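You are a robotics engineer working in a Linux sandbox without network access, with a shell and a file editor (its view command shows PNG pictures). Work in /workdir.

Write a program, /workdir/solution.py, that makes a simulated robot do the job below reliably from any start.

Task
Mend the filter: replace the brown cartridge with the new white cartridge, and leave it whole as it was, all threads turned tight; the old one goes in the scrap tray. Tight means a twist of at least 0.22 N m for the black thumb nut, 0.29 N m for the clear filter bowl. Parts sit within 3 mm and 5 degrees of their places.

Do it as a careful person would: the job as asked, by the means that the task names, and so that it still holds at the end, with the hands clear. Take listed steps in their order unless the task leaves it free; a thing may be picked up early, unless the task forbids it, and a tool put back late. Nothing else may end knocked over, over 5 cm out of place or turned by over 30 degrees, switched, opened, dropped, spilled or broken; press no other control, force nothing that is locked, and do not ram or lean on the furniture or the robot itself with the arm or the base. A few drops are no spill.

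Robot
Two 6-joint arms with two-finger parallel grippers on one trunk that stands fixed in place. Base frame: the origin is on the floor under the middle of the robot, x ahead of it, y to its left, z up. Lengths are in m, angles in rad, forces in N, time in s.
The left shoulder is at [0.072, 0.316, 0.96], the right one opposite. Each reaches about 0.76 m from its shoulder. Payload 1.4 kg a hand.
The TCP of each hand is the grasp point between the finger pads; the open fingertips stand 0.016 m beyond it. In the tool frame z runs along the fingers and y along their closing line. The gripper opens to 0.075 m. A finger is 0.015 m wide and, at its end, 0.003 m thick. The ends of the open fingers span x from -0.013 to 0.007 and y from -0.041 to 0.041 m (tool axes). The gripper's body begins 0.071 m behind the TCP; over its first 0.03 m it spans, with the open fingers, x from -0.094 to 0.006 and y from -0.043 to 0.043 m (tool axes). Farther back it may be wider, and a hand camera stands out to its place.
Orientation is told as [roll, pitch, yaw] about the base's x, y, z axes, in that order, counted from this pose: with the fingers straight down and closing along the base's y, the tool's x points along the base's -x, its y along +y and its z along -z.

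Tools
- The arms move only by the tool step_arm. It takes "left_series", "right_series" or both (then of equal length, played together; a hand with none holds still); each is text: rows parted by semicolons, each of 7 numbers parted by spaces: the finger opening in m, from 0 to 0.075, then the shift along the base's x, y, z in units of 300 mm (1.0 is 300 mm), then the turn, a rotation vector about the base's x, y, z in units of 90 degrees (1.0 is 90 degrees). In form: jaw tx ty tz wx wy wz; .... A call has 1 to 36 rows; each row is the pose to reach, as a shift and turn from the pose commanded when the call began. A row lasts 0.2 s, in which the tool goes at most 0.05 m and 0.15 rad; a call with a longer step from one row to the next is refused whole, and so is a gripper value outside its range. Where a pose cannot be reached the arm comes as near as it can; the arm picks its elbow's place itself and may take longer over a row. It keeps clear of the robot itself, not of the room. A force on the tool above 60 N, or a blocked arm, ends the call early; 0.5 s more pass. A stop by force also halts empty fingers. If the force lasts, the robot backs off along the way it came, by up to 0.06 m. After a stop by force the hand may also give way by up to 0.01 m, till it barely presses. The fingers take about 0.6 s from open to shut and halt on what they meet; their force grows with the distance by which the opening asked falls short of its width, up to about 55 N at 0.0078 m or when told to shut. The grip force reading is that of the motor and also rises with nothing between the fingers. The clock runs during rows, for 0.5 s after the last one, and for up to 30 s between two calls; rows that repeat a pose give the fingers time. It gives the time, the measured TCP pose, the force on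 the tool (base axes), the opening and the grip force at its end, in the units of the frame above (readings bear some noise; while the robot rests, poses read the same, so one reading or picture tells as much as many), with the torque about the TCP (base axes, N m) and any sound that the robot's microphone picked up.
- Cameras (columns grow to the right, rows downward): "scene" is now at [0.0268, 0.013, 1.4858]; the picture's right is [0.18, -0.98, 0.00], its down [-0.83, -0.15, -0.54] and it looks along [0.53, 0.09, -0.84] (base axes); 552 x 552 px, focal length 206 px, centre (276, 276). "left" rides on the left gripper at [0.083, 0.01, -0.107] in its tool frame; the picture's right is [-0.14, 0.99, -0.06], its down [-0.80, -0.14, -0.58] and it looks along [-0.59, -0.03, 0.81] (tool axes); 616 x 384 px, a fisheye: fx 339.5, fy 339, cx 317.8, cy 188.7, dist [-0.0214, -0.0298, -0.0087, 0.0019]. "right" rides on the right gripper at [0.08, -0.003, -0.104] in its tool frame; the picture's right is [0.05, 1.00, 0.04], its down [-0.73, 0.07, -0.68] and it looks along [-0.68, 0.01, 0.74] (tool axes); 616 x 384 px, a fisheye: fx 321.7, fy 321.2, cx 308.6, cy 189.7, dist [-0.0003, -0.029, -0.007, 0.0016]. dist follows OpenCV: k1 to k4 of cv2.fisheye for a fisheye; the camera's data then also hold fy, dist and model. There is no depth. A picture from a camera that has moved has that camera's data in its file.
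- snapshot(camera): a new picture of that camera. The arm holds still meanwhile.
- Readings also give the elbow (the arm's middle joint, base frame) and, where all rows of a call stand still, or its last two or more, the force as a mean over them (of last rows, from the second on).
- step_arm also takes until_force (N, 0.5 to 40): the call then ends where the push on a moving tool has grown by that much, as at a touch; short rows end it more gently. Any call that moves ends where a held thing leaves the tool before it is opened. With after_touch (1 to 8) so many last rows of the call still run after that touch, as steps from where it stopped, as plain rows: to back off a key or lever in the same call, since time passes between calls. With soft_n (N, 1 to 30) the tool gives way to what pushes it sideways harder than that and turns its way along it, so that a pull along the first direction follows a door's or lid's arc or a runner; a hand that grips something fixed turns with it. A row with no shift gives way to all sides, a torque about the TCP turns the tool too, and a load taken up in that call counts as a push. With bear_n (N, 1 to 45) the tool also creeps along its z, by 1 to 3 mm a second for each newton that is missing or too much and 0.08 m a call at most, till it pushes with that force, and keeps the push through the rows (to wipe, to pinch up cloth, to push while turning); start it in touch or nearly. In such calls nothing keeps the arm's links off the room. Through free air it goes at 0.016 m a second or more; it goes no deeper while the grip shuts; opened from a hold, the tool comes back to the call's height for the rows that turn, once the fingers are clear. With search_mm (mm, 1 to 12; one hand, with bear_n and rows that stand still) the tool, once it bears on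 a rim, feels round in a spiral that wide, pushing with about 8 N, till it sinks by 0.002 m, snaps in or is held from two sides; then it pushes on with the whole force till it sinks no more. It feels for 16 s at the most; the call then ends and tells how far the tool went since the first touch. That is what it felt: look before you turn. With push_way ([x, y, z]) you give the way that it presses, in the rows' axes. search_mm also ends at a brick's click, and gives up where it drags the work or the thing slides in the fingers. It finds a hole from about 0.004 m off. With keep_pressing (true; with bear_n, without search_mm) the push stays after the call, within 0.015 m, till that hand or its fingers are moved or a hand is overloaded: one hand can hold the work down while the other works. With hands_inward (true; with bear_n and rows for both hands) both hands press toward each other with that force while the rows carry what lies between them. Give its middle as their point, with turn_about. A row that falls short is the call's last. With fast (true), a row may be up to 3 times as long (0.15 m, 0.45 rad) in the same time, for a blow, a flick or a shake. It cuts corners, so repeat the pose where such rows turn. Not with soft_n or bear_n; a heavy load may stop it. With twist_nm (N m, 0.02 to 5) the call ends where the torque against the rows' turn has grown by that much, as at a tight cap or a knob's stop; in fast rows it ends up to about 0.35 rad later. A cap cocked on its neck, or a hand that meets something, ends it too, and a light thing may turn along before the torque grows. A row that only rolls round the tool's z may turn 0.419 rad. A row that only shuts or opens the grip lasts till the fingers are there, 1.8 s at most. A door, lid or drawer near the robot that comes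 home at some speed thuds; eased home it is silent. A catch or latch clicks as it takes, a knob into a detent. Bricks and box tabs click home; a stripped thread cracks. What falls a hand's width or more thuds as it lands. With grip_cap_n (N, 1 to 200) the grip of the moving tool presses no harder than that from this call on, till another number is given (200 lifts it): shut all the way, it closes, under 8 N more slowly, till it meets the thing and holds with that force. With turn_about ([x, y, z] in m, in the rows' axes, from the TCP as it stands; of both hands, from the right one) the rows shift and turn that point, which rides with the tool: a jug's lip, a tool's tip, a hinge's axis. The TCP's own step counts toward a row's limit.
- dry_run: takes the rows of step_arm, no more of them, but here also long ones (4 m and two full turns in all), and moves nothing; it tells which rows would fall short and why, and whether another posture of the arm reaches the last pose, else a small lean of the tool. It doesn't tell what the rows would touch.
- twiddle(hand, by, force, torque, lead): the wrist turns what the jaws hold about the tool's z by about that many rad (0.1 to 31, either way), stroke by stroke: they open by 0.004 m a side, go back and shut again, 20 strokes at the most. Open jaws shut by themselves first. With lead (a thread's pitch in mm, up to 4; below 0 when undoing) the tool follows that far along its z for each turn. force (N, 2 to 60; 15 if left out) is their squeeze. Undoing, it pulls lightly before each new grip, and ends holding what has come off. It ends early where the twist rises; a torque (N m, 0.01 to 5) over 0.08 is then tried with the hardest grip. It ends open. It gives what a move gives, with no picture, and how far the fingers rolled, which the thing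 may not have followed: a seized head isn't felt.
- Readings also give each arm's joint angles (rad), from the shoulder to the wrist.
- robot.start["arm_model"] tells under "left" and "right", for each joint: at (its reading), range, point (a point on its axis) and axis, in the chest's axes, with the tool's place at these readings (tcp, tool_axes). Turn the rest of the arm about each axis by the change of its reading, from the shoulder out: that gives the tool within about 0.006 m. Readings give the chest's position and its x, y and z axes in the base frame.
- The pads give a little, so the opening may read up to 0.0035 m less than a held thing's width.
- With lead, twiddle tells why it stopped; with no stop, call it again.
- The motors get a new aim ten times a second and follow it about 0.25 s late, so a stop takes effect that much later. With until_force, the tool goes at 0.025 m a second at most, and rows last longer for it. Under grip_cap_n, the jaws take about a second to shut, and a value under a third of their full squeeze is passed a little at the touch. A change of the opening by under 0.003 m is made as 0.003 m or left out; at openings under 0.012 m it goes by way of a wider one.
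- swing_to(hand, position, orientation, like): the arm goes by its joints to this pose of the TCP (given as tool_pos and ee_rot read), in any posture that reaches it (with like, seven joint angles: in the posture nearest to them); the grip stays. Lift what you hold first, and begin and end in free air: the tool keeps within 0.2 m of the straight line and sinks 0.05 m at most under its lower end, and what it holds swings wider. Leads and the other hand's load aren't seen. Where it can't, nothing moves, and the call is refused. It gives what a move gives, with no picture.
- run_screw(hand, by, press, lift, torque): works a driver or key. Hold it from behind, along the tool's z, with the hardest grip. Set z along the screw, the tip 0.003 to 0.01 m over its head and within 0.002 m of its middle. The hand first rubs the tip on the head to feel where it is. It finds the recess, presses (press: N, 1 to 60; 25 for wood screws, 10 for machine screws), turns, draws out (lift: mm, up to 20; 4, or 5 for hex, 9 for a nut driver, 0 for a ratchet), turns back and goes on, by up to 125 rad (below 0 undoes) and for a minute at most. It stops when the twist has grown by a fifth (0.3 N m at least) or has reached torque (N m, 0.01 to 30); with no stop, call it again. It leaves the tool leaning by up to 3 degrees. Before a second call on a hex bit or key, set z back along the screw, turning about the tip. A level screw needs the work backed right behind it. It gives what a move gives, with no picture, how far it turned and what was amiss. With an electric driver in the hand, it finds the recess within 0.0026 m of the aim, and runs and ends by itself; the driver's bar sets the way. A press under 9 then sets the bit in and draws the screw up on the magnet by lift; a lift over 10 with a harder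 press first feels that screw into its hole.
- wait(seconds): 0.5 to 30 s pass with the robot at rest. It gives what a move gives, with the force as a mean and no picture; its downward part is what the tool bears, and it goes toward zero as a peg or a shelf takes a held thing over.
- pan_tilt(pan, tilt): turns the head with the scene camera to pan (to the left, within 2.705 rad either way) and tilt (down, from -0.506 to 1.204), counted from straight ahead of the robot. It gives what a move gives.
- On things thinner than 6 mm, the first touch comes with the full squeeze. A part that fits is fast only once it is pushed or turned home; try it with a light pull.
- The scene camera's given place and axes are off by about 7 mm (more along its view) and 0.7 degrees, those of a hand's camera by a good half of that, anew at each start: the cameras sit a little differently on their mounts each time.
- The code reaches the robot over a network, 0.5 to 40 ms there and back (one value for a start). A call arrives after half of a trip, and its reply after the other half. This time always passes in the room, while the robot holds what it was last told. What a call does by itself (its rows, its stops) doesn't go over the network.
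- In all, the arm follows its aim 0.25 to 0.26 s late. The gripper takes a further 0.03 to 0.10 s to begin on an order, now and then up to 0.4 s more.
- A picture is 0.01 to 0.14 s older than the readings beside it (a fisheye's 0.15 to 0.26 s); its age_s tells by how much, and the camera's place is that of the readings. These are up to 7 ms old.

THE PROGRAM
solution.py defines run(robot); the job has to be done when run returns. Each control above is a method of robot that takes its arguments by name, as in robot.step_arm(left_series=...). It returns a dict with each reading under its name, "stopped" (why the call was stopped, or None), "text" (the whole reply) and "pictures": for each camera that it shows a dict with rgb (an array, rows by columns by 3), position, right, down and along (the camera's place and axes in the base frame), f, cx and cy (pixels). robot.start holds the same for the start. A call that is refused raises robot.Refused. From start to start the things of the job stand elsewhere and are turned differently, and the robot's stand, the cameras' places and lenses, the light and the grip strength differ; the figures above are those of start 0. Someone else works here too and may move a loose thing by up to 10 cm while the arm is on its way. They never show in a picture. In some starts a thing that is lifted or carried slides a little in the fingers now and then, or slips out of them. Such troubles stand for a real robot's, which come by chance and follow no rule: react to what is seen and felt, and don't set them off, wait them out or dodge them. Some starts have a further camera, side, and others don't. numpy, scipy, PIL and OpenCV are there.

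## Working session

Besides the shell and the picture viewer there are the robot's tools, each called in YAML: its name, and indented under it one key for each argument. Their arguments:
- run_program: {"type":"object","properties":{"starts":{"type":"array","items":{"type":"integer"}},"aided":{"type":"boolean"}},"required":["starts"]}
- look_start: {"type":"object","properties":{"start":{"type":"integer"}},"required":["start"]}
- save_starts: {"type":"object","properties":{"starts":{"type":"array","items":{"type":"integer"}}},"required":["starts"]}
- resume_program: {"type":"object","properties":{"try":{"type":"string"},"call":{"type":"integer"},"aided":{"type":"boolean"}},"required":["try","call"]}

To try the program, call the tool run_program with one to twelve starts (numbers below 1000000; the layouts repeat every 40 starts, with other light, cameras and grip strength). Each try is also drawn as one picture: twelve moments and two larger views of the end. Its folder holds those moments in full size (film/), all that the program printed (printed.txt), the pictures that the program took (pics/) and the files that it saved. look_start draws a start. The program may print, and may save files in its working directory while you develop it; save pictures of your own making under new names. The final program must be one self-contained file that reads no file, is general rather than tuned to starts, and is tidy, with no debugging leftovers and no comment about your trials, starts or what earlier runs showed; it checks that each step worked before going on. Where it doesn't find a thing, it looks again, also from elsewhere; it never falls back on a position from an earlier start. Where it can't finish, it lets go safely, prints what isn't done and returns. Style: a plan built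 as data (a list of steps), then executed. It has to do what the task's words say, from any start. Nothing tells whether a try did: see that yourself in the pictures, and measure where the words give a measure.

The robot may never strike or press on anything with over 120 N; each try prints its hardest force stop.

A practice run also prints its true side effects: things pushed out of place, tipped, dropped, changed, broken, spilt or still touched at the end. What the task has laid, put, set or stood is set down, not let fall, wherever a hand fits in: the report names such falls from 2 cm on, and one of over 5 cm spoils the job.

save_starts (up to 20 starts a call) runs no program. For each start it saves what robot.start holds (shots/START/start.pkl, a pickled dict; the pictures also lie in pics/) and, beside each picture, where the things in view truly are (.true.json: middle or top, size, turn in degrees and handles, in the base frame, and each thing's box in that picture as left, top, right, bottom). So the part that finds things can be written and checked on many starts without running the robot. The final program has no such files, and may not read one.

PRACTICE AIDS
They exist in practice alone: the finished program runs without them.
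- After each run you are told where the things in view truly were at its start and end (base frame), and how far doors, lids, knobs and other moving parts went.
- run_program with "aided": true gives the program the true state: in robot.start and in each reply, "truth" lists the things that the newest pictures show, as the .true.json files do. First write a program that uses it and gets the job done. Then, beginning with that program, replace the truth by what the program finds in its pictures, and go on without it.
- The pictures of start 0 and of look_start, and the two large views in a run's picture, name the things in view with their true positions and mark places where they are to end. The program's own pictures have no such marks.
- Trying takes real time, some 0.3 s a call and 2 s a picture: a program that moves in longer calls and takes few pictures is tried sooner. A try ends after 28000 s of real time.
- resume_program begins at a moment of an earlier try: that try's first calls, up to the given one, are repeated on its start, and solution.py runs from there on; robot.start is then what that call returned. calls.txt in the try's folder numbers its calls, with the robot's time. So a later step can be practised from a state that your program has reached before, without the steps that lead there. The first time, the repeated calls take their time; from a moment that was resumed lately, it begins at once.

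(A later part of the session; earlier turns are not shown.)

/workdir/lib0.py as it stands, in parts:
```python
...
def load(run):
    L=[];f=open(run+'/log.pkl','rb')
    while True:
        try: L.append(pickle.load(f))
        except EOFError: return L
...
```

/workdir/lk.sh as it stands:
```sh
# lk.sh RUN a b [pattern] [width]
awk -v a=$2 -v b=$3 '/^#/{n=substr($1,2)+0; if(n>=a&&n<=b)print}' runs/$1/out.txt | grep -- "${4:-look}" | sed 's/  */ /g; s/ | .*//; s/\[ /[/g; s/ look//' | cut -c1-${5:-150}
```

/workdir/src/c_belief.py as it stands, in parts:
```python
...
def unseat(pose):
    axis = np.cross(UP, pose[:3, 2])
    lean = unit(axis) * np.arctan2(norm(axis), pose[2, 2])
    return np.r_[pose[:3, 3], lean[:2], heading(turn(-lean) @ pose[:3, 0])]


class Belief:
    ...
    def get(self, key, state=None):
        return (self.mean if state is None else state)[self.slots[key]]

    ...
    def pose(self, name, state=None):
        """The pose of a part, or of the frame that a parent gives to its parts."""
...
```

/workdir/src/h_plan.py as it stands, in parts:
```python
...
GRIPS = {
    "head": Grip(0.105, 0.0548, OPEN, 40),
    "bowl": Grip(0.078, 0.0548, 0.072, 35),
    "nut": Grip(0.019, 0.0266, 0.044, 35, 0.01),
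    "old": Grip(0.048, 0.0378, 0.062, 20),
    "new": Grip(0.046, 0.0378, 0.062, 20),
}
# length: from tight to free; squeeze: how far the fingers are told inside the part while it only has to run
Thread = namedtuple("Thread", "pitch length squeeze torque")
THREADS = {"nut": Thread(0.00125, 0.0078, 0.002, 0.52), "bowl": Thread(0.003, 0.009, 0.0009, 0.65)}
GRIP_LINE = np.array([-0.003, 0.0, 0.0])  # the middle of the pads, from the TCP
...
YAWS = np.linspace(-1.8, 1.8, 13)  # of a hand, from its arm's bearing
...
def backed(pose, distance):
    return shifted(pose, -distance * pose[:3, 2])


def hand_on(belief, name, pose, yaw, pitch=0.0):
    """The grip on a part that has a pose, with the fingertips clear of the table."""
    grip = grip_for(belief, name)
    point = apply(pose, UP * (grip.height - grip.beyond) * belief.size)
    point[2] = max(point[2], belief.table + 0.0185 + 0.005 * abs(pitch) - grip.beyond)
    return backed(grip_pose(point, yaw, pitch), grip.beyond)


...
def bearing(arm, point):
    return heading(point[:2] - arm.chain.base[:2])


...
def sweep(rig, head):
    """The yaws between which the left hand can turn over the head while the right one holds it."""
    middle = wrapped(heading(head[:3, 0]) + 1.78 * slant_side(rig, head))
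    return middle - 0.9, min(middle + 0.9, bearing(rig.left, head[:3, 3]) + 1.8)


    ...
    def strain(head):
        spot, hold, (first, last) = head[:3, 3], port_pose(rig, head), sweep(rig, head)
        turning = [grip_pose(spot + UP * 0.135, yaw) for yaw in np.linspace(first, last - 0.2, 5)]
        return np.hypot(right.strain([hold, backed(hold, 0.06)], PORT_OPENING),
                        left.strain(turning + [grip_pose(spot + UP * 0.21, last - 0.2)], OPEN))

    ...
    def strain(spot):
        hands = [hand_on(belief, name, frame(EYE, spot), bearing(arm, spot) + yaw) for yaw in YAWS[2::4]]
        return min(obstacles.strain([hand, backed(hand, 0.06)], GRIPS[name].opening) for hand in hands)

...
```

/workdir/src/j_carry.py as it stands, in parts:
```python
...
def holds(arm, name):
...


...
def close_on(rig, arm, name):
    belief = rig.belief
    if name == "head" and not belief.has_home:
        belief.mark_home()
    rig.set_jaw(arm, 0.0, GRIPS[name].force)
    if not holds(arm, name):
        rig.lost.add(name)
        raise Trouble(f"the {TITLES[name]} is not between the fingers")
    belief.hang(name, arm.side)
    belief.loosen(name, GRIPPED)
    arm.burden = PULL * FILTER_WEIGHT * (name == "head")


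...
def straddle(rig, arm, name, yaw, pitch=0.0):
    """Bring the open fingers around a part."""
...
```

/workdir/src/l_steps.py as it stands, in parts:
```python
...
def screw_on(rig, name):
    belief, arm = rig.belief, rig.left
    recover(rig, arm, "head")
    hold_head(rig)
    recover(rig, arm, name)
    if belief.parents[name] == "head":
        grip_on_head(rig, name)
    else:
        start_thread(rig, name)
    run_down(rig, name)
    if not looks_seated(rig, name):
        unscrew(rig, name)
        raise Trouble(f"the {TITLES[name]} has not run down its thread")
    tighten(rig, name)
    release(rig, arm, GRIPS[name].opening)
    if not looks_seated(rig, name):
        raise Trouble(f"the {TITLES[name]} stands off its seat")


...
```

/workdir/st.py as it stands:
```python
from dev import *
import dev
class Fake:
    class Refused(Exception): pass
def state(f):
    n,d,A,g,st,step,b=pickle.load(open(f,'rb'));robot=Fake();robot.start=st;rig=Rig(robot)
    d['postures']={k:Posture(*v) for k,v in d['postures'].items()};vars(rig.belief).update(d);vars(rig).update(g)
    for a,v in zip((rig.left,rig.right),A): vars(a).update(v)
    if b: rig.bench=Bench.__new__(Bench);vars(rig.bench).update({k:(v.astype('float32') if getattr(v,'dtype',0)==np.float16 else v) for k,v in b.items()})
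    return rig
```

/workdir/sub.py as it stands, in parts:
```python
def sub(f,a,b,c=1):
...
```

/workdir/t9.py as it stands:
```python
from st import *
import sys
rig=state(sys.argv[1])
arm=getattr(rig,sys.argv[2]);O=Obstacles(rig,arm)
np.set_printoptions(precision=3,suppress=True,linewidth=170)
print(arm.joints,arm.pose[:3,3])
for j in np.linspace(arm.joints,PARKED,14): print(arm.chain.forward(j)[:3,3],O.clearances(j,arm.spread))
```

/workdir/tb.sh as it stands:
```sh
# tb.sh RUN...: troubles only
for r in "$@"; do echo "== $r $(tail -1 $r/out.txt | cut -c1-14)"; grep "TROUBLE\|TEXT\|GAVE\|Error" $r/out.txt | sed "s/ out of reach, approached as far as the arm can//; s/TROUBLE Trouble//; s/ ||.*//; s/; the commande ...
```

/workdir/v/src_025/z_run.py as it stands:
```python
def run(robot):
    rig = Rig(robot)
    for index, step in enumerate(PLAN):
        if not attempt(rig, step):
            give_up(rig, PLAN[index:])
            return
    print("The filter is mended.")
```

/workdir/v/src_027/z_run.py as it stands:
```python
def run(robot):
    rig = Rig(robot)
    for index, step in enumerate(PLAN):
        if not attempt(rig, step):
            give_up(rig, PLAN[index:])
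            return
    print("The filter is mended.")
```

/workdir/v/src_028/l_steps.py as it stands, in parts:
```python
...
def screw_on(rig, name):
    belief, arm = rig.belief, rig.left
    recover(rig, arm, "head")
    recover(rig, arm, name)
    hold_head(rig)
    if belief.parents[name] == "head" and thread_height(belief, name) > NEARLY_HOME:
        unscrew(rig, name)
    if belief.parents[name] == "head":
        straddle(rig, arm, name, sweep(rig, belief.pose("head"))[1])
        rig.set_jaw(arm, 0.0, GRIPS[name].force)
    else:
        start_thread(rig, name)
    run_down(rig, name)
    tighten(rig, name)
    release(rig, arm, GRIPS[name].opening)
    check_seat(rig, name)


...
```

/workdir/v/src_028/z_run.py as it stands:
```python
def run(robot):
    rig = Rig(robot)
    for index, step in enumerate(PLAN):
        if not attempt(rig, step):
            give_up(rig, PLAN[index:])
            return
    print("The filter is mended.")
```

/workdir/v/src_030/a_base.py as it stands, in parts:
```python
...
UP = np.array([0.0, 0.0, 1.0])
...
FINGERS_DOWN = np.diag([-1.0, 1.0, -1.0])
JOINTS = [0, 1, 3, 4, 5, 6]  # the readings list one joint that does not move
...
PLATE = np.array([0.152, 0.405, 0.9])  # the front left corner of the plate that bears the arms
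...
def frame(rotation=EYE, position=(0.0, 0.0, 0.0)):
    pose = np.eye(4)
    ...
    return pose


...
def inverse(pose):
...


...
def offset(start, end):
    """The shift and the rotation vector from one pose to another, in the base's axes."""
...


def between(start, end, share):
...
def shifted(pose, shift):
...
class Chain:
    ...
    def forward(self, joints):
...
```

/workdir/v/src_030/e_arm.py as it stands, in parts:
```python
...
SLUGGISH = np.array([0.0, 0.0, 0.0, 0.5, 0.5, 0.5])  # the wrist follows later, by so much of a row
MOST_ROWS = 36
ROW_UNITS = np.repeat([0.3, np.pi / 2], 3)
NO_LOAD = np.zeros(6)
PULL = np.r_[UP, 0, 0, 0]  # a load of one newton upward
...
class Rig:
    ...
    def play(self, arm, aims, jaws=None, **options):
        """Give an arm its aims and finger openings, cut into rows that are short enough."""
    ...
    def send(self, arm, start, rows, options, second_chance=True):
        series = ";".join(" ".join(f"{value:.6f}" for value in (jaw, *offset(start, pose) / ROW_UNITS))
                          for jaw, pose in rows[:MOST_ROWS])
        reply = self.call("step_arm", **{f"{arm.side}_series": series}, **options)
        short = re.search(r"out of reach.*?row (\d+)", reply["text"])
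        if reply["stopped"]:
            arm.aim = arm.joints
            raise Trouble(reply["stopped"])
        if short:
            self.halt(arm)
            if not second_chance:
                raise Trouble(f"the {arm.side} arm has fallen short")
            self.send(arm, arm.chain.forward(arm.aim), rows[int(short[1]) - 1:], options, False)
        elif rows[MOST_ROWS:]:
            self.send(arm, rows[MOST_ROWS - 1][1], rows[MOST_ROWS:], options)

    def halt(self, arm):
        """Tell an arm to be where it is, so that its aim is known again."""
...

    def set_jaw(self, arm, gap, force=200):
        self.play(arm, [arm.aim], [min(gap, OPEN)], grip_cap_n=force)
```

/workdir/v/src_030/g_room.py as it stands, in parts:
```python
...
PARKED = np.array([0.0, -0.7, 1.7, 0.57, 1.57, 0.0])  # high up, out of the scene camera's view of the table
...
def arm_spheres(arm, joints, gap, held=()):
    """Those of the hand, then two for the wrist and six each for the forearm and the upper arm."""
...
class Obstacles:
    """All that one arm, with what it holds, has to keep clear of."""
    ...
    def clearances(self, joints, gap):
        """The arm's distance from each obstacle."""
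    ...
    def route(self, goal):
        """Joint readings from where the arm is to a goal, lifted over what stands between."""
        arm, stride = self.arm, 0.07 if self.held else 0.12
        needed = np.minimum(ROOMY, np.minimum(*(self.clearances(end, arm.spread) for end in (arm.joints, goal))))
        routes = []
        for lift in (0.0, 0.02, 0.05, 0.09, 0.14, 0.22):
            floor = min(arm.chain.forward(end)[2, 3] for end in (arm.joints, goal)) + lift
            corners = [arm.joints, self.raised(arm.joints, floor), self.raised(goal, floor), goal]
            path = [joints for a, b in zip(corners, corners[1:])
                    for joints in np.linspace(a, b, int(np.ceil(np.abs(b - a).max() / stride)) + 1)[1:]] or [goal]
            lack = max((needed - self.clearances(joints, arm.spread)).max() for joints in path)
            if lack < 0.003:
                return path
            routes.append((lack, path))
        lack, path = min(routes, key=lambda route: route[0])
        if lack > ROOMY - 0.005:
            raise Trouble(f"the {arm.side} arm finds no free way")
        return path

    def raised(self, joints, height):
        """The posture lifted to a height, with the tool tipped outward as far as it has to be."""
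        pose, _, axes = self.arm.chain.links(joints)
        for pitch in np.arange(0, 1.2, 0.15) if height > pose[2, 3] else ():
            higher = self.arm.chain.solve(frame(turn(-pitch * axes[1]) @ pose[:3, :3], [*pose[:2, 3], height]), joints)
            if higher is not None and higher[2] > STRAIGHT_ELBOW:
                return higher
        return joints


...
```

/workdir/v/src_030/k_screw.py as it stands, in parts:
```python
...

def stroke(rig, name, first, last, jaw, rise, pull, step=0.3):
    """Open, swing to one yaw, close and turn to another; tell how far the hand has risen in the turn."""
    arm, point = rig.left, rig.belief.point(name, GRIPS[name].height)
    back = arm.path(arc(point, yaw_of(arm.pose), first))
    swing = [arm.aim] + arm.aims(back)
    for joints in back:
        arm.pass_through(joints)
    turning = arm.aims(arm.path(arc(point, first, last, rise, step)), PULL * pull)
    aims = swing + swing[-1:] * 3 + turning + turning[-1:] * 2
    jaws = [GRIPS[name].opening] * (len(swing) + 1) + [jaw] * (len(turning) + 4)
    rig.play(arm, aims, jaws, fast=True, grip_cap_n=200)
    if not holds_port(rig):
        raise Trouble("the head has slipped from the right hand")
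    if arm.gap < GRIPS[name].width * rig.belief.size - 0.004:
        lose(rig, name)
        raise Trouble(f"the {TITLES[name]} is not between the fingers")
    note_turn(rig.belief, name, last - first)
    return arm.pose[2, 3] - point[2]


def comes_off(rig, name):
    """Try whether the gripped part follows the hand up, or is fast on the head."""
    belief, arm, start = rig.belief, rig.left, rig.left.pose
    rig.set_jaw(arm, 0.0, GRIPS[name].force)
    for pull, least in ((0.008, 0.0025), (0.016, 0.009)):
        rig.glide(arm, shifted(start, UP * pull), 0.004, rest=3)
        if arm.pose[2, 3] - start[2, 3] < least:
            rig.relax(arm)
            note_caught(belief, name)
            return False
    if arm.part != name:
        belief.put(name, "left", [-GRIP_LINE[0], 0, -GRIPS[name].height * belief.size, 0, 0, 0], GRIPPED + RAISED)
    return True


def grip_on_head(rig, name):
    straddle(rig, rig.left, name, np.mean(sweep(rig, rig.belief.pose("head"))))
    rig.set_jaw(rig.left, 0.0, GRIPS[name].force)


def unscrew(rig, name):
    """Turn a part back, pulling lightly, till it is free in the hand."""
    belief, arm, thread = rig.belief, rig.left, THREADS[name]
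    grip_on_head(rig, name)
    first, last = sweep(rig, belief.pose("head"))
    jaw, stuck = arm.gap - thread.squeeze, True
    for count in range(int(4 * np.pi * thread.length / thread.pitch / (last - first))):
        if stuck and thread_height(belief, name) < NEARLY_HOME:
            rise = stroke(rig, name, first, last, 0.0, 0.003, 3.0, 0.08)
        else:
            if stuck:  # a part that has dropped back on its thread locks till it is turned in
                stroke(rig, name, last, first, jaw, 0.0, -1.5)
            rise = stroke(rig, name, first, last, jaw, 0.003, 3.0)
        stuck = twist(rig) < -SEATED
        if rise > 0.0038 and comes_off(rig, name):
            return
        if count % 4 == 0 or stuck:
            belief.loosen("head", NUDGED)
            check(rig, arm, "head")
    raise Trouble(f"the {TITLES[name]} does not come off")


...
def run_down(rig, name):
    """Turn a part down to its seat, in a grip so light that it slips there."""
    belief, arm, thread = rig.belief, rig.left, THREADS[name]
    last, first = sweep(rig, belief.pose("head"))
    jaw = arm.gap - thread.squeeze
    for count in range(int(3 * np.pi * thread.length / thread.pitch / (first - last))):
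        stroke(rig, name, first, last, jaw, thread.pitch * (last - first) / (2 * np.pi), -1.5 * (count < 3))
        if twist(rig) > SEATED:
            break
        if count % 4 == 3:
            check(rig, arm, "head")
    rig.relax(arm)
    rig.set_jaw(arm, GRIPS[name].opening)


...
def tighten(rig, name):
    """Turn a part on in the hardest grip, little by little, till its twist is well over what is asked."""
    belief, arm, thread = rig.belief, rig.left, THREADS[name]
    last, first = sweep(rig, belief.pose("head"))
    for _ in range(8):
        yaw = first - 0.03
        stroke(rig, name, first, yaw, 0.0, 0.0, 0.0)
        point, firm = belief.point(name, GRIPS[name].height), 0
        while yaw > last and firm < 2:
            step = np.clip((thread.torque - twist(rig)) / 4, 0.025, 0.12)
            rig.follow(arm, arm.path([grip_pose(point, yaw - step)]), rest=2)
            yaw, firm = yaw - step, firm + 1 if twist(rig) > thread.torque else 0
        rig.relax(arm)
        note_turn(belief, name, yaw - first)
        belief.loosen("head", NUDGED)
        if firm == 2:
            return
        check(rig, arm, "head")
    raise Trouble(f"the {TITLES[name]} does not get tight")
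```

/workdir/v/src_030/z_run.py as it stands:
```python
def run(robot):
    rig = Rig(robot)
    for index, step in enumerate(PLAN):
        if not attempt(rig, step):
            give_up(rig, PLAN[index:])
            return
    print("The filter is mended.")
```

```bash
cd /workdir && cat > e_.py <<'EOF'
from sub import sub
sub('g','''        """Joint readings from where the arm is to a goal, lifted over what stands between."""''','''        """Joint readings from where the arm is to a goal, lifted over or led around what stands between."""''')
sub('g','''        for lift in (0.0, 0.02, 0.05, 0.09, 0.14, 0.22):
            floor = min(arm.chain.forward(end)[2, 3] for end in (arm.joints, goal)) + lift
            corners = [arm.joints, self.raised(arm.joints, floor), self.raised(goal, floor), goal]
            path''','''        for corners in self.detours(goal):
            path''')
sub('g','''    def raised(self''','''    def detours(self, goal):
        """The corners of ever higher ways, on which the arm's base turns all along, only last or only first."""
        ends = self.arm.joints, goal
        for lift in (0.0, 0.02, 0.05, 0.09, 0.14, 0.22):
            floor = min(self.arm.chain.forward(end)[2, 3] for end in ends) + lift
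            first, last = (self.raised(end, floor) for end in ends)
            for by_way_of in (first, np.r_[first[0], last[1:]], np.r_[last[0], first[1:]]):
                yield [ends[0], first, by_way_of, last, goal]

    def raised(self''')
sub('e','''        if reply["stopped"]:
            arm.aim = arm.joints
''','''        if reply["stopped"]:
            self.halt(arm)
''')
sub('h','''# length: from tight to free; squeeze: how far the fingers are told inside the part while it only has to run
Thread = namedtuple("Thread", "pitch length squeeze torque")
THREADS = {"nut": Thread(0.00125, 0.0078, 0.002, 0.52), "bowl": Thread(0.003, 0.009, 0.0009, 0.65)}''','''# length: from tight to free; squeeze: of the fingers while the part only has to run; torque: to tighten it with
Thread = namedtuple("Thread", "pitch length squeeze torque")
THREADS = {"nut": Thread(0.00125, 0.0078, 20, 0.52), "bowl": Thread(0.003, 0.009, 12, 0.65)}''')
sub('e','''MOST_ROWS = 36
''','''MOST_ROWS = 36
HARDEST = 200  # a cap on the grip that leaves it its whole force
''')
sub('e','force=200','force=HARDEST')
sub('k','first, last, jaw, rise, pull, step=0.3','first, last, squeeze, rise, pull, step=0.3')
sub('k','''    aims = swing + swing[-1:] * 3 + turning + turning[-1:] * 2
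    jaws = [GRIPS[name].opening] * (len(swing) + 1) + [jaw] * (len(turning) + 4)
    rig.play(arm, aims, jaws, fast=True, grip_cap_n=200)''','''    aims = swing + swing[-1:] * 4 + turning + turning[-1:] * 2
    jaws = [GRIPS[name].opening] * (len(swing) + 1) + [0.0] * (len(turning) + 5)
    rig.play(arm, aims, jaws, fast=True, grip_cap_n=squeeze)''')
sub('k','''    if arm.gap < GRIPS[name].width * rig.belief.size - 0.004:''','''    if not holds(arm, name):''')
sub('k','''    belief, arm, start = rig.belief, rig.left, rig.left.pose
    rig.set_jaw(arm, 0.0, GRIPS[name].force)
''','''    belief, arm, start, holder = rig.belief, rig.left, rig.left.pose, rig.right.pose
    rig.set_jaw(arm, 0.0, GRIPS[name].force)
''')
sub('k','''        if arm.pose[2, 3] - start[2, 3] < least:''','''        if offset(start, arm.pose)[2] < least or offset(holder, rig.right.pose)[2] > 0.0015:''')
sub('k','''def grip_on_head(rig, name):
    straddle(rig, rig.left, name, np.mean(sweep(rig, rig.belief.pose("head"))))
    rig.set_jaw(rig.left, 0.0, GRIPS[name].force)


''','')
sub('k','''    grip_on_head(rig, name)
    first, last = sweep(rig, belief.pose("head"))
    jaw, stuck = arm.gap - thread.squeeze, True
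''','''    first, last = sweep(rig, belief.pose("head"))
    straddle(rig, arm, name, first)
    stuck = True
''')
sub('k','first, last, 0.0, 0.003, 3.0, 0.08','first, last, HARDEST, 0.003, 3.0, 0.08')
sub('k','last, first, jaw, 0.0','last, first, thread.squeeze, 0.0')
sub('k','first, last, jaw, 0.003','first, last, thread.squeeze, 0.003')
sub('k','''    jaw = arm.gap - thread.squeeze
''','')
sub('k','first, last, jaw, thread.pitch','first, last, thread.squeeze, thread.pitch')
sub('k','first, yaw, 0.0, 0.0, 0.0','first, yaw, HARDEST, 0.0, 0.0')
sub('l','''        grip_on_head(rig, name)
''','''        straddle(rig, arm, name, sweep(rig, belief.pose("head"))[1])
''')
sub('trace.py','jaw*1e3','jaw')
EOF
python e_.py && python build.py src/z_run.py && python lint.py | grep -v unused; cat dev.py | head -12; cat >> t9.py <<'EOF'
print()
for j in O.route(PARKED)[::2]: print(arm.chain.forward(j)[:3,3],O.clearances(j,arm.spread).min())
EOF
python t9.py runs/030_start7/x159.pkl left | tail -10; python build.py devlib.py trace.py
```

```text
once: []
import pickle,glob,json,sys,time,os
for _f in sorted(glob.glob('/workdir/src/[a-y]_*.py')): exec(compile(open(_f).read(),_f,'exec'))
from lib0 import load,rpy2R
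from mont import mont,plot
from truths import T as TRUE
np.set_printoptions(precision=4,suppress=True,linewidth=170)
def draw(belief,P,side,names,state=None,k=3,half=None):
    o=Outline(belief,P,side,names,belief.mean if state is None else state);u=o.pixels(o.state)
    im=cv2.resize((255*(P.rgb[...,::-1]/255)**.75).astype('uint8'),None,fx=k,fy=k,interpolation=cv2.INTER_CUBIC)
    for p,kd in zip(u,o.kinds): cv2.circle(im,(int(p[0]*k+k/2),int(p[1]*k+k/2)),1,[(0,255,0),(0,255,255),(0,0,255)][kd],-1)
    if half:
        c=((u.min(0)+u.max(0))/2*k).astype(int) if len(u) else np.array([308*k,192*k]); im=np.pad(im,((half*k,)*2,(half*k,)*2,(0,0)))[c[1]:c[1]+2*half*k,c[0]:c[0]+2*half*k]

[0.52  0.142 0.849] 0.033552513122558594
[0.526 0.144 0.931] 0.03155510187149048
[0.518 0.151 1.011] 0.03678546905517578
[0.497 0.162 1.086] 0.049115315675735474
[0.464 0.176 1.154] 0.06794677734375
[0.422 0.193 1.213] 0.08448129272460937
[0.372 0.213 1.263] 0.07238625049591065
[0.316 0.234 1.301] 0.1003932647705078
[0.323 0.278 1.301] 0.059864013671875
```

run_program:
  starts: [7,37,9,10,11,12]
  aided: true

```text
start 7: the program ran to its end; ended at 1090 s after 420 calls; force stops 0; side effects: none; picture: runs/031_start7/film.png
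truly, at the start (base frame, m): brass filter head middle [0.401, -0.007, 0.798], turned -117.0 degrees; white cartridge middle [0.125, -0.516, 0.779], turned -82.0 degrees; black thumb nut middle [0.401, -0.007, 0.853], turned -17.0 degrees; clear filter bowl middle [0.401, -0.007, 0.825], turned 67.0 degrees; brown cartridge middle [0.401, -0.007, 0.815], turned -117.0 degrees; scrap tray top [0.311, -0.16, 0.745], turned -98.0 degrees; scrap tray middle [0.311, -0.16, 0.754], turned -98.0 degrees; filter parts tray middle [0.236, -0.496, 0.748], turned -122.0 degrees; filter leaflet middle [0.627, -0.265, 0.877], turned -120.0 degrees
truly, at the end (base frame, m): brass filter head middle [0.419, 0.102, 0.798], turned -70.0 degrees; white cartridge middle [0.418, 0.102, 0.815], turned -36.0 degrees; black thumb nut middle [0.419, 0.102, 0.851], turned -35.0 degrees; clear filter bowl middle [0.525, 0.274, 0.769], turned 55.0 degrees; brown cartridge middle [0.31, -0.159, 0.774], turned -105.0 degrees; scrap tray top [0.311, -0.16, 0.745], turned -98.0 degrees; grey spacer middle [0.411, -0.663, 1.45], turned -123.0 degrees
truly, parts that move: hall door turns from 0 (shut) to 100 (open) degrees: 0 at the start, 0 to 0 on the way, 0 at the end

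start 37: the program ran to its end; ended at 614 s after 269 calls; force stops 0; side effects: none; picture: runs/031_start37/film.png
truly, at the start (base frame, m): brass filter head middle [0.483, 0.077, 0.787], turned -144.0 degrees; black thumb nut middle [0.483, 0.077, 0.839], turned 75.0 degrees; clear filter bowl middle [0.483, 0.077, 0.812], turned -144.0 degrees; brown cartridge middle [0.483, 0.077, 0.803], turned -144.0 degrees; scrap tray top [0.325, -0.161, 0.736], turned -91.0 degrees; scrap tray middle [0.325, -0.161, 0.745], turned -91.0 degrees; filter parts tray middle [0.247, -0.451, 0.739], turned -133.0 degrees; filter leaflet middle [0.623, -0.238, 0.865], turned -123.0 degrees
truly, at the end (base frame, m): brass filter head middle [0.426, 0.045, 0.787], turned -61.0 degrees; white cartridge middle [0.106, -0.473, 0.769], turned -30.0 degrees; black thumb nut middle [0.5, 0.12, 0.739], turned -104.0 degrees; clear filter bowl middle [0.521, 0.227, 0.78], turned -38.0 degrees; brown cartridge middle [0.323, -0.164, 0.764], turned -83.0 degrees; scrap tray top [0.325, -0.161, 0.736], turned -91.0 degrees; grey spacer middle [0.418, -0.646, 1.441], turned -126.0 degrees

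start 9: the program ran to its end; ended at 972 s after 399 calls; force stops 0; side effects: none; picture: runs/031_start9/film.png
truly, at the start (base frame, m): brass filter head middle [0.519, 0.259, 0.791], turned -62.0 degrees; white cartridge middle [0.401, -0.342, 0.772], turned 128.0 degrees; black thumb nut middle [0.519, 0.259, 0.845], turned -62.0 degrees; clear filter bowl middle [0.519, 0.259, 0.818], turned 34.0 degrees; brown cartridge middle [0.519, 0.259, 0.808], turned -62.0 degrees; scrap tray top [0.423, 0.044, 0.737], turned -121.0 degrees; scrap tray middle [0.423, 0.044, 0.746], turned -121.0 degrees; filter parts tray middle [0.504, -0.24, 0.74], turned -81.0 degrees
truly, at the end (base frame, m): brass filter head middle [0.519, 0.256, 0.791], turned -62.0 degrees; white cartridge middle [0.518, 0.257, 0.808], turned 58.0 degrees; black thumb nut middle [0.519, 0.256, 0.845], turned 1.0 degrees; clear filter bowl middle [0.519, 0.256, 0.817], turned -22.0 degrees; brown cartridge middle [0.422, 0.043, 0.767], turned -45.0 degrees; scrap tray top [0.423, 0.044, 0.737], turned -121.0 degrees

start 10: the program ran to its end; ended at 962 s after 424 calls; force stops 0; side effects: none; picture: runs/031_start10/film.png
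truly, at the start (base frame, m): brass filter head middle [0.432, 0.209, 0.8], turned -61.0 degrees; white cartridge middle [0.561, -0.319, 0.782], turned 19.0 degrees; black thumb nut middle [0.432, 0.209, 0.852], turned -36.0 degrees; clear filter bowl middle [0.432, 0.209, 0.825], turned 57.0 degrees; brown cartridge middle [0.432, 0.209, 0.816], turned -61.0 degrees; scrap tray top [0.457, 0.006, 0.75], turned -118.0 degrees; scrap tray middle [0.457, 0.006, 0.759], turned -118.0 degrees; filter parts tray middle [0.58, -0.28, 0.752], turned -96.0 degrees
truly, at the end (base frame, m): brass filter head middle [0.432, 0.209, 0.8], turned -61.0 degrees; white cartridge middle [0.432, 0.209, 0.816], turned 67.0 degrees; black thumb nut middle [0.432, 0.209, 0.85], turned -29.0 degrees; clear filter bowl middle [0.432, 0.209, 0.824], turned -10.0 degrees; brown cartridge middle [0.453, 0.002, 0.777], turned 3.0 degrees; scrap tray top [0.457, 0.006, 0.75], turned -118.0 degrees

start 11: the program ran to its end; ended at 940 s after 400 calls; force stops 0; side effects: none; picture: runs/031_start11/film.png
truly, at the start (base frame, m): brass filter head middle [0.355, 0.267, 0.792], turned -144.0 degrees; white cartridge middle [0.392, -0.268, 0.774], turned -1.0 degrees; black thumb nut middle [0.355, 0.267, 0.845], turned 179.0 degrees; clear filter bowl middle [0.355, 0.267, 0.817], turned -144.0 degrees; brown cartridge middle [0.355, 0.267, 0.808], turned -144.0 degrees; scrap tray top [0.386, 0.037, 0.741], turned -99.0 degrees; scrap tray middle [0.386, 0.037, 0.75], turned -99.0 degrees; filter parts tray middle [0.495, -0.245, 0.744], turned -114.0 degrees; filter leaflet middle [0.664, 0.153, 0.875], turned -96.0 degrees
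truly, at the end (base frame, m): brass filter head middle [0.357, 0.265, 0.792], turned -144.0 degrees; white cartridge middle [0.357, 0.265, 0.808], turned 124.0 degrees; black thumb nut middle [0.357, 0.265, 0.844], turned 172.0 degrees; clear filter bowl middle [0.357, 0.265, 0.817], turned -96.0 degrees; brown cartridge middle [0.387, 0.033, 0.769], turned 83.0 degrees; scrap tray top [0.386, 0.037, 0.741], turned -99.0 degrees; short yellow arm middle [0.641, -0.499, 1.462], turned -100.0 degrees

start 12: the program ran to its end; ended at 960 s after 407 calls; force stops 0; side effects: none; picture: runs/031_start12/film.png
truly, at the start (base frame, m): brass filter head middle [0.486, 0.33, 0.803], turned -111.0 degrees; white cartridge middle [0.551, -0.162, 0.784], turned -98.0 degrees; black thumb nut middle [0.486, 0.33, 0.854], turned -8.0 degrees; clear filter bowl middle [0.486, 0.33, 0.827], turned -111.0 degrees; brown cartridge middle [0.486, 0.33, 0.819], turned -111.0 degrees; scrap tray top [0.493, 0.13, 0.752], turned -96.0 degrees; scrap tray middle [0.493, 0.13, 0.76], turned -96.0 degrees
truly, at the end (base frame, m): brass filter head middle [0.489, 0.332, 0.803], turned -112.0 degrees; white cartridge middle [0.489, 0.332, 0.819], turned 2.0 degrees; black thumb nut middle [0.489, 0.332, 0.854], turned -79.0 degrees; clear filter bowl middle [0.489, 0.332, 0.827], turned 12.0 degrees; brown cartridge middle [0.493, 0.128, 0.78], turned 160.0 degrees; scrap tray top [0.493, 0.13, 0.752], turned -96.0 degrees
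```

```bash
cd /workdir; rm -rf v/src_031; cp -r src v/src_031; ./tb.sh runs/031* | cut -c1-200
```

```text
== runs/031_start10 real time 1699
== runs/031_start11 real time 1734
#61 t110 ('the filter has moved') seen_grip<straddle<unscrew<take_off
#67 t118 TROUBLE error("OpenCV(4.12.0) /io/opencv/modules/imgproc/src/smooth.dispatch.cpp:618: error: (-215:Assertion failed) !_src.empty() in functio
#190 t460 ('the white cartridge is not where it should be') check<check_grip<set_down<shift_part<fitting_arm<fit_cartridge
== runs/031_start12 real time 1786
== runs/031_start37 real time 1136
#225 t544   TEXT None ["right hand: row 4 (row 4: the arm would meet the robot's body; short by 0.005 m and 0.122 rad)"]
#227 t545   TEXT None ["right hand: row 1 (row 1: the arm would meet the robot's body; short by 0.005 m and 0.105 rad)"]
#228 t546 ('the right arm has fallen short') send<send<play<follow<travel<straddle<take<fit_cartridge
#233 t554   TEXT None ["right hand: row 7 (row 7: the arm would meet the robot's body; short by 0.004 m and 0.035 rad)"]
#234 t554 ('swing_to was refused: it found no way there; nothing moved') call<call<halt<send<play<follow<travel<straddle<take<fit_cartridge
#239 t562   TEXT None ["right hand: row 3 (row 3: the arm would meet the robot's body; short by 0.029 m and 0.052 rad)"]
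#241 t563   TEXT None ["right hand: row 1 (row 1: the arm would meet the robot's body; short by 0.03 m and 0.07 rad)"]
#242 t564 ('the right arm has fallen short') send<send<play<follow<travel<straddle<take<fit_cartridge
#248 t580   TEXT None ["right hand: row 2 (row 2: the arm would meet the robot's body; short by 0.037 m and 0.087 rad)"]
#250 t581   TEXT None ["right hand: row 1 (row 1: the arm would meet the robot's body; short by 0.039 m and 0.087 rad)"]
#251 t582 ('the right arm has fallen short') send<send<send<play<follow<travel<straddle<take<fit_cartridge
#256 t590   TEXT None ["right hand: row 3 (row 3: the arm would meet the robot's body; short by 0.021 m and 0.087 rad)"]
== runs/031_start7 real time 2060
#74 t136   TEXT None ["left hand: row 1 (row 1: the arm can't take that pose from this posture; short by 0.0 m and 0.052 rad)"]
#192 t462   TEXT None ["right hand: row 4 (row 4: the arm would meet the robot's body; short by 0.007 m and 0.017 rad)"]
#314 t772 ('the bowl is not where it should be') check<seen_grip<straddle<take<start_thread<screw_on
#338 t852 ('there is no room for looking') easiest<face<find<recover<screw_on
#353 t896 ('the bowl is not between the fingers') close_on<turn_up<<lambda><recover<screw_on
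#413 t1076 ('the bowl is not where it should be') check<seen_grip<straddle<turn_up<<lambda><recover<screw_on
#413 t1076 GAVE UP
== runs/031_start9 real time 1898
```

```bash
cd /workdir && ./lk.sh 031_start37 212 270 "." 170 | grep -v TEXT; python lg.py runs/031_start37 right 223 228 | cut -c1-150; grep -n "PLATE" src/a_base.py
```

```text
#215 t511 l old 0.70/209 [-0.6 -0.4 -2.1] || old [0.323, -0.164, 0.764] y-83 t0
#217 t514 tray [0.3322 -0.1633] [0.3322 -0.1614] || [0.325, -0.161, 0.745]
#217 t514 STEP 8 put the white cartridge on the rod real 1041 cpu 31 size 0.964 table 0.7319
#220 t524 search r new False 21 first 0.45/127 top 0.45/127 0.32/37 0.28/29 0.24/88 table [0.112 -0.476 0.009 0. 0. 0. ] || new [0.106, -0.473, 0.769] y-30 t0
#222 t531 search r new True 21 first 0.53/109 top 0.53/109 0.32/49 0.29/41 0.24/104 table [0.115 -0.479 0.001 0. 0. 0. ] || new [0.106, -0.473, 0.769] y-30 t0
#224 t538 search r new True 21 first 0.46/167 top 0.46/167 0.24/57 0.24/115 0.20/168 table [0.114 -0.478 0.001 0. 0. 0. ] || new [0.106, -0.473, 0.769] y-30 t0
#224 t538 choose_grip new -> [-0.0762 0.3 ]
#228 t546 TROUBLE Trouble('the right arm has fallen short') send<send<play<follow<travel<straddle<take<fit_cartridge || head [0.426, 0.045, 0.787] y-61 t0
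#232 t551 take_stock -> None
#232 t551 choose_grip new -> [-0.0762 0.3 ]
#234 t554 TROUBLE Trouble('swing_to was refused: it found no way there; nothing moved') call<call<halt<send<play<follow<travel<straddle<take<fit_cartridge || head [0.426,
#238 t559 take_stock -> None
#238 t559 choose_grip new -> [-0.0762 0.3 ]
#242 t564 TROUBLE Trouble('the right arm has fallen short') send<send<play<follow<travel<straddle<take<fit_cartridge || head [0.426, 0.045, 0.787] y-61 t0
#246 t569 take_stock -> None
#246 t569 choose_grip new -> [-2.7762 0.3 ]
#251 t582 TROUBLE Trouble('the right arm has fallen short') send<send<send<play<follow<travel<straddle<take<fit_cartridge || head [0.426, 0.045, 0.787] y-61 t0
#255 t587 take_stock -> None
#255 t587 choose_grip new -> [-2.4762 0.3 ]
#259 t592 TROUBLE Trouble('the right arm has fallen short') send<send<play<follow<travel<straddle<take<fit_cartridge || head [0.426, 0.045, 0.787] y-61 t0
#263 t596 take_stock -> None
#263 t596 choose_grip new -> [-0.0762 0.45 ]
#268 t609 TROUBLE Trouble('the right arm has fallen short') send<send<send<play<follow<travel<straddle<take<fit_cartridge || head [0.426, 0.045, 0.787] y-61 t0
#268 t609 GAVE UP
223 step_arm t538.0 17 [0.113, -0.462, 0.8716] [0.052, 0.082, -1.23] F [-0.3, -1.4, 2.4] gap 0.0749 0.0 [  85.6  -40.1 -135. ]
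224 snapshot {'camera': 'right'}
225 step_arm t543.9 15 [0.1073, -0.464, 0.8632] [0.115, 0.012, -1.0] F [1.3, -5.4, 0.5] gap 0.0749 0.0 [-12.3  -9.2 -41.7]
226 swing_to t544.6 1 [0.1071, -0.4642, 0.8632] [0.115, 0.012, -0.995] F [0.3, -0.6, -0.2] gap 0.0749 0.0 []
227 step_arm t545.3 12 [0.1068, -0.4646, 0.863] [0.117, 0.009, -0.978] F [2.2, -4.5, -0.1] gap 0.0749 0.2 [ -8.3  -4.3 -38.3]
228 swing_to t546.0 1 [0.1064, -0.4646, 0.863] [0.115, 0.009, -0.974] F [-0.4, -1.1, 0.5] gap 0.0749 0.1 []
15:PLATE = np.array([0.152, 0.405, 0.9])  # the front left corner of the plate that bears the arms
```

View /workdir/runs/031_start37/film.png

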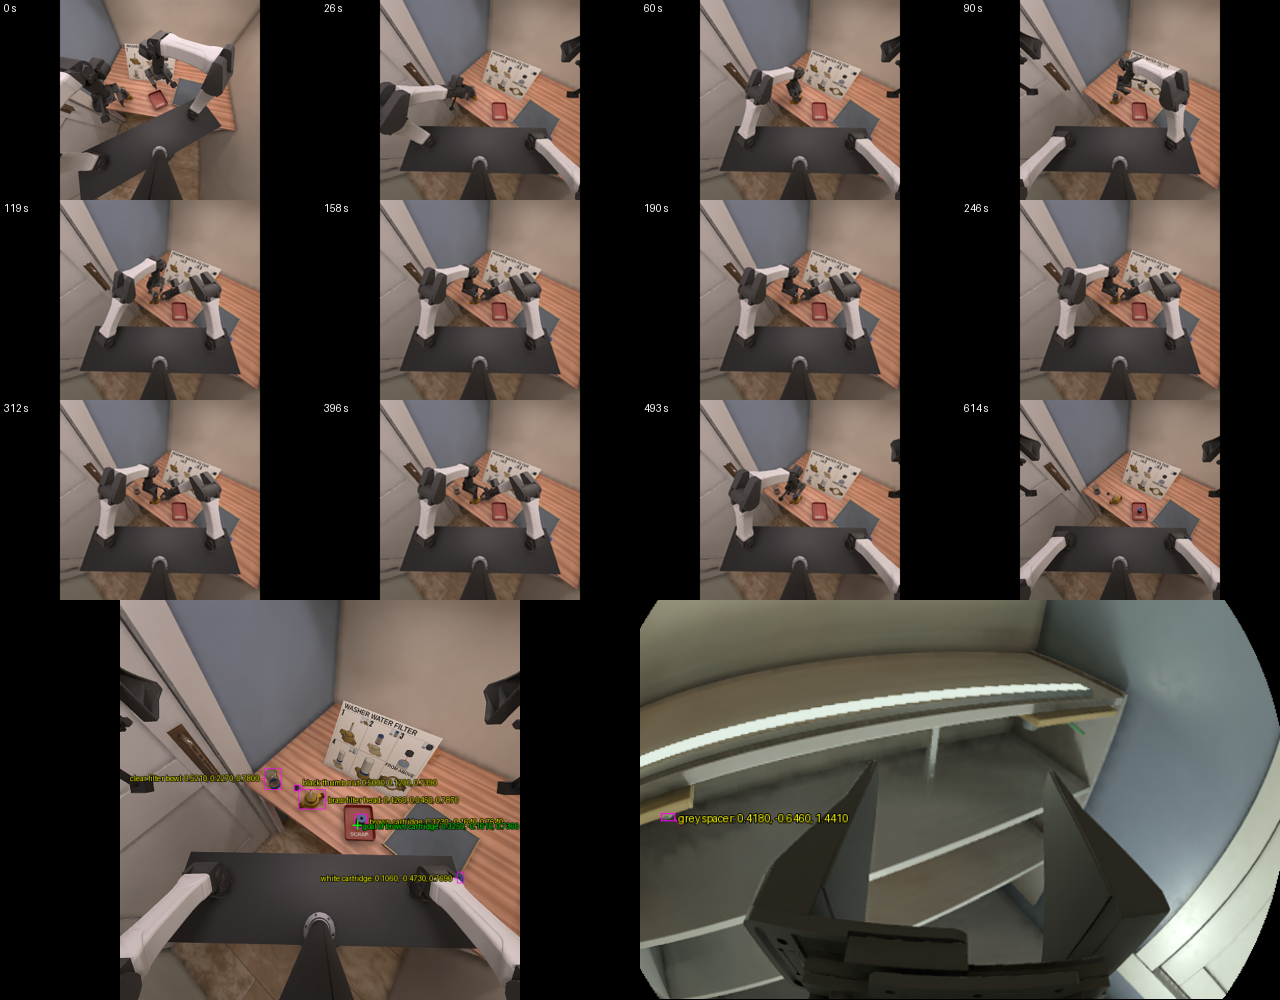

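```bash
cd /workdir && cat lg.py; cat > t10.py <<'EOF'
from st import *
import lib0
def logs(d):
    f=open(d+'/log.pkl','rb')
    while 1:
        try: yield pickle.load(f)
        except EOFError: return
for d,s in(('runs/031_start37','x228'),('runs/031_start7','s9')):
    rig=state(f'{d}/{s}.pkl');arm=rig.right;O=Obstacles(rig,arm)
    for e in logs(d):
        r=e.get('r') or e.get('reply') or {}
        if "robot's body" in r.get('text',''):
            j=np.array(r['right_joint angles'])[JOINTS];S=arm_spheres(arm,j,r['right_finger_gap'])[:-6];x,y,z,rad=S.T
            c=np.maximum(np.maximum(x-PLATE[0],np.abs(y)-PLATE[1])-.018,z-PLATE[2]-.023)-rad
            print(e.get('n'),j,c.argmin(),len(S),c.min().round(3),S[c.argmin()])
EOF
ls runs/031_start37 | head; python t10.py
```

```text
import sys
from lib0 import load
import numpy as np
L=[x for x in load(sys.argv[1]) if x[0]!='note'];side=sys.argv[2]
for i in range(int(sys.argv[3]),min(len(L),int(sys.argv[4])+1)):
    n,kw,d=L[i]
    if side+'_tool_pos' in d:
        rows=kw.get(side+'_series','').split(';')
        print(i,n,'t%.1f'%d['t'],len(rows),d[side+'_tool_pos'],d[side+'_ee_rot'],'F',d[side+'_contact_force'],'gap',d[side+'_finger_gap'],d[side+'_gripper_force'],np.round(np.array(rows[-1].split()[1:4],float)*300,1))
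    else: print(i,n,kw)
calls.txt
film
film.png
fit0007.jpg
fit0009.jpg
fit0011.jpg
fit0013.jpg
fit0017.jpg
fit0019.jpg
fit0025.jpgTraceback (most recent call last):
  File "/workdir/t10.py", line 11, in <module>
    r=e.get('r') or e.get('reply') or {}
      ^^^^^
AttributeError: 'tuple' object has no attribute 'get'
```

```bash
cd /workdir && cat > t10.py <<'EOF'
from st import *
for d,s in(('runs/031_start37','x228'),('runs/031_start7','s9')):
    rig=state(f'{d}/{s}.pkl');arm=rig.right;O=Obstacles(rig,arm)
    for i,(n,kw,r) in enumerate([x for x in load(d) if x[0]!='note']):
        if "robot's body" in r.get('text',''):
            j=np.array(r['right_joint angles'])[JOINTS];S=arm_spheres(arm,j,r['right_finger_gap'])[:-6];x,y,z,rad=S.T
            c=np.maximum(np.maximum(x-PLATE[0],np.abs(y)-PLATE[1])-.018,z-PLATE[2]-.023)-rad
            print(i,j,c.argmin(),len(S),c.min().round(3),S[c.argmin()])
print(arm.chain.low,arm.chain.high)
EOF
python t10.py
```

```text
225 [-1.312 -0.065  2.379  0.874  1.464 -0.316] 5 41 0.014 [ 0.1479 -0.4516  0.9218  0.015 ]
227 [-1.312 -0.065  2.381  0.873  1.464 -0.339] 5 41 0.013 [ 0.1464 -0.4508  0.9213  0.015 ]
233 [-1.403 -0.178  2.508  0.777  1.292 -1.045] 5 41 -0.001 [ 0.1048 -0.4366  0.9088  0.015 ]
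238 [-1.459 -0.222  2.574  0.693  1.216 -1.306] 5 41 0.004 [ 0.0906 -0.4416  0.8965  0.015 ]
240 [-1.461 -0.222  2.576  0.684  1.216 -1.309] 5 41 0.005 [ 0.0903 -0.4428  0.8958  0.015 ]
247 [-1.173 -0.185  2.515  0.794  1.824  1.667] 14 41 0.0 [ 0.1279 -0.438   0.9025  0.015 ]
249 [-1.176 -0.185  2.517  0.785  1.822  1.667] 14 41 0.001 [ 0.1281 -0.4391  0.9018  0.015 ]
255 [-1.126 -0.237  2.505  0.82   1.826  1.524] 14 41 -0.004 [ 0.1262 -0.4339  0.9137  0.015 ]
257 [-1.126 -0.237  2.505  0.813  1.826  1.518] 14 41 -0.003 [ 0.1265 -0.435   0.9135  0.015 ]
264 [-1.621 -0.209  2.578  0.726  1.063 -1.482] 5 41 0.004 [ 0.0754 -0.4416  0.8945  0.015 ]
266 [-1.623 -0.211  2.578  0.723  1.063 -1.482] 5 41 0.004 [ 0.0751 -0.4423  0.8946  0.015 ]
192 [-1.379 -0.007  2.634  0.332  1.173 -0.988] 5 41 0.03 [ 0.1293 -0.4678  0.8541  0.015 ]
[-2.5831 -1.5359  0.0349 -1.5359  0.0349 -2.0595] [3.0194 2.0595 3.0543 1.5359 3.1067 2.0595]
```

```bash
cd /workdir && cat > t11.py <<'EOF'
from st import *
np.set_printoptions(precision=2)
rig=state('runs/031_start37/x228.pkl');arm=rig.right;B=rig.belief;arm.shunned=[]
O=Obstacles(rig,arm,['new']);p=B.pose('new')
for pitch in np.arange(-.6,.7,.15):
    r=[]
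    for yaw in YAWS:
        h=hand_on(B,'new',p,bearing(arm,p[:3,3])+yaw,pitch);r.append(O.strain([h,backed(h,.05),shifted(h,UP*.018)],.062))
    print('%5.2f'%pitch,np.array(r))
print(unseat(inverse(hand_on(B,'new',p,0.3,-.3)@frame(FINGERS_DOWN))@p))
EOF
python t11.py; ./lk.sh 031_start7 305 356 "." 200
```

```text
-0.60 [1.69 2.45 2.97 2.96 2.37 1.23 0.23 0.25 0.41 0.53 1.04 1.67 2.2 ]
-0.45 [1.3  1.74 2.15 2.11 1.58 0.91 0.73 0.46 0.31 0.57 1.04 1.57 2.11]
-0.30 [1.09 0.9  1.39 1.69 1.8  1.76 1.55 1.16 0.61 0.69 1.06 1.65 2.2 ]
-0.15 [1.12 1.14 1.82 2.31 2.46 2.46 2.32 1.83 1.12 0.81 1.09 1.64 2.27]
 0.00 [1.14 0.98 1.53 2.4  2.95 2.95 2.95 2.45 1.58 0.93 1.12 1.63 2.13]
 0.15 [1.19 1.18 1.25 2.02 3.23 3.55 3.55 2.99 2.   1.16 1.16 1.56 2.33]
 0.30 [1.56 1.43 1.44 1.72 3.05 4.25 4.22 3.47 2.36 1.39 1.21 1.71 2.3 ]
 0.45 [ inf 1.73 1.83 1.87 2.96 4.56 4.7  3.9  3.19 1.62 1.27 1.61  inf]
 0.60 [ inf  inf 2.2  2.44 2.97  inf  inf  inf 3.61 1.85 1.33 1.59  inf]
[ 0.02  0.   -0.04  0.   -0.3  -0.3 ]
#305 t761 twist 0.54 lag6 -66 Tz 0.62 yaw 1.046 Ryaw -1.223
#306 t762 twist 0.61 lag6 -69 Tz 0.71 yaw 1.024 Ryaw -1.223
#311 t767 l head 0.67/461 [-2.6 -3.1 -0.6] new[0.4 0.0] nut[103.2] || head [0.419, 0.103, 0.798] y-71 t0
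#311 t767 l nut 0.74/65 [-0.0 -0.0 0.1] || nut [0.419, 0.103, 0.851] y-45 t0
#312 t767 r head 0.60/569 [0.1 -0.4 -0.7] new[0.4 0.0] nut[102.8] || head [0.419, 0.103, 0.798] y-71 t0
#312 t767 r nut 0.61/96 [-0.0 -0.0 -0.0] || nut [0.419, 0.103, 0.851] y-45 t0
#312 t767 STEP 11 screw the bowl on tight real 1450 cpu 53 size 1.003 table 0.7394
#312 t767 choose_grip bowl -> [-0.2022 0. ]
#314 t772 l bowl 0.10/189 0.10/189 FAIL [0.0 0.0 0.0] || bowl [0.465, 0.195, 0.769] y-117 t90
#314 t772 TROUBLE Trouble('the bowl is not where it should be') check<seen_grip<straddle<take<start_thread<screw_on || head [0.419, 0.103, 0.798] y-71 t0
#318 t778 take_stock -> None
#320 t781 search l bowl True 56 first 0.19/109 top 0.76/114 0.75/113 0.75/113 0.72/112 table [0.513 0.173 0.027 -0.949 -1.261 0. ] || bowl [0.465, 0.195, 0.769] y-117 t90
#322 t790 search l bowl True 42 first 0.15/135 top 0.71/166 0.71/165 0.53/158 0.53/105 table [0.504 0.181 0.028 0.939 1.259 0. ] || bowl [0.465, 0.195, 0.769] y-117 t90
#324 t800 search l bowl True 56 first 0.22/82 top 0.74/94 0.74/94 0.73/96 0.71/87 table [0.519 0.173 0.026 -0.936 -1.258 -0. ] || bowl [0.465, 0.195, 0.769] y-117 t90
#326 t808 search l bowl True 42 first 0.14/139 top 0.70/81 0.70/167 0.68/171 0.53/116 table [0.504 0.182 0.028 0.923 1.263 -0. ] || bowl [0.465, 0.195, 0.769] y-117 t90
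#328 t818 search l bowl True 42 first 0.41/95 top 0.76/100 0.75/100 0.73/100 0.71/99 table [0.518 0.173 0.026 -0.93 -1.26 0. ] || bowl [0.465, 0.195, 0.769] y-117 t90
#330 t826 search l bowl True 42 first 0.14/139 top 0.83/77 0.69/168 0.67/172 0.54/106 table [0.475 0.084 0.032 -1.285 0.892 0. ] || bowl [0.465, 0.195, 0.769] y-117 t90
#336 t844 search l bowl True 56 first 0.30/120 top 0.77/132 0.77/131 0.76/130 0.72/130 table [0.517 0.173 0.027 -0.932 -1.262 0. ] || bowl [0.465, 0.195, 0.769] y-117 t90
#338 t852 search l bowl True 42 first 0.13/135 top 0.71/166 0.71/165 0.67/76 0.56/168 table [0.504 0.182 0.028 0.933 1.259 0. ] || bowl [0.465, 0.195, 0.769] y-117 t90
#338 t852 TROUBLE Trouble('there is no room foring') easiest<face<find<recover<screw_on || head [0.418, 0.103, 0.799] y-70 t0
#342 t865 take_stock -> None
#344 t868 search l bowl True 42 first 0.36/137 top 0.70/148 0.70/147 0.68/146 0.68/146 table [0.503 0.182 0.029 0.93 1.26 0. ] || bowl [0.465, 0.195, 0.769] y-117 t90
#346 t877 search l bowl True 56 first 0.13/169 top 0.63/172 0.63/171 0.62/172 0.62/162 table [0.503 0.181 0.029 0.936 1.246 -0. ] || bowl [0.465, 0.195, 0.769] y-117 t90
#348 t888 l bowl 0.64/234 [-0.3 0.4 0.1] || bowl [0.465, 0.195, 0.769] y-117 t90
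#351 t892 l bowl 0.51/423 0.51/421 [0.3 -1.4 0.2] || bowl [0.465, 0.195, 0.769] y-117 t90
#353 t896 TROUBLE Trouble('the bowl is not between the fingers') close_on<turn_up<<lambda><recover<screw_on || head [0.418, 0.103, 0.799] y-70 t0
```

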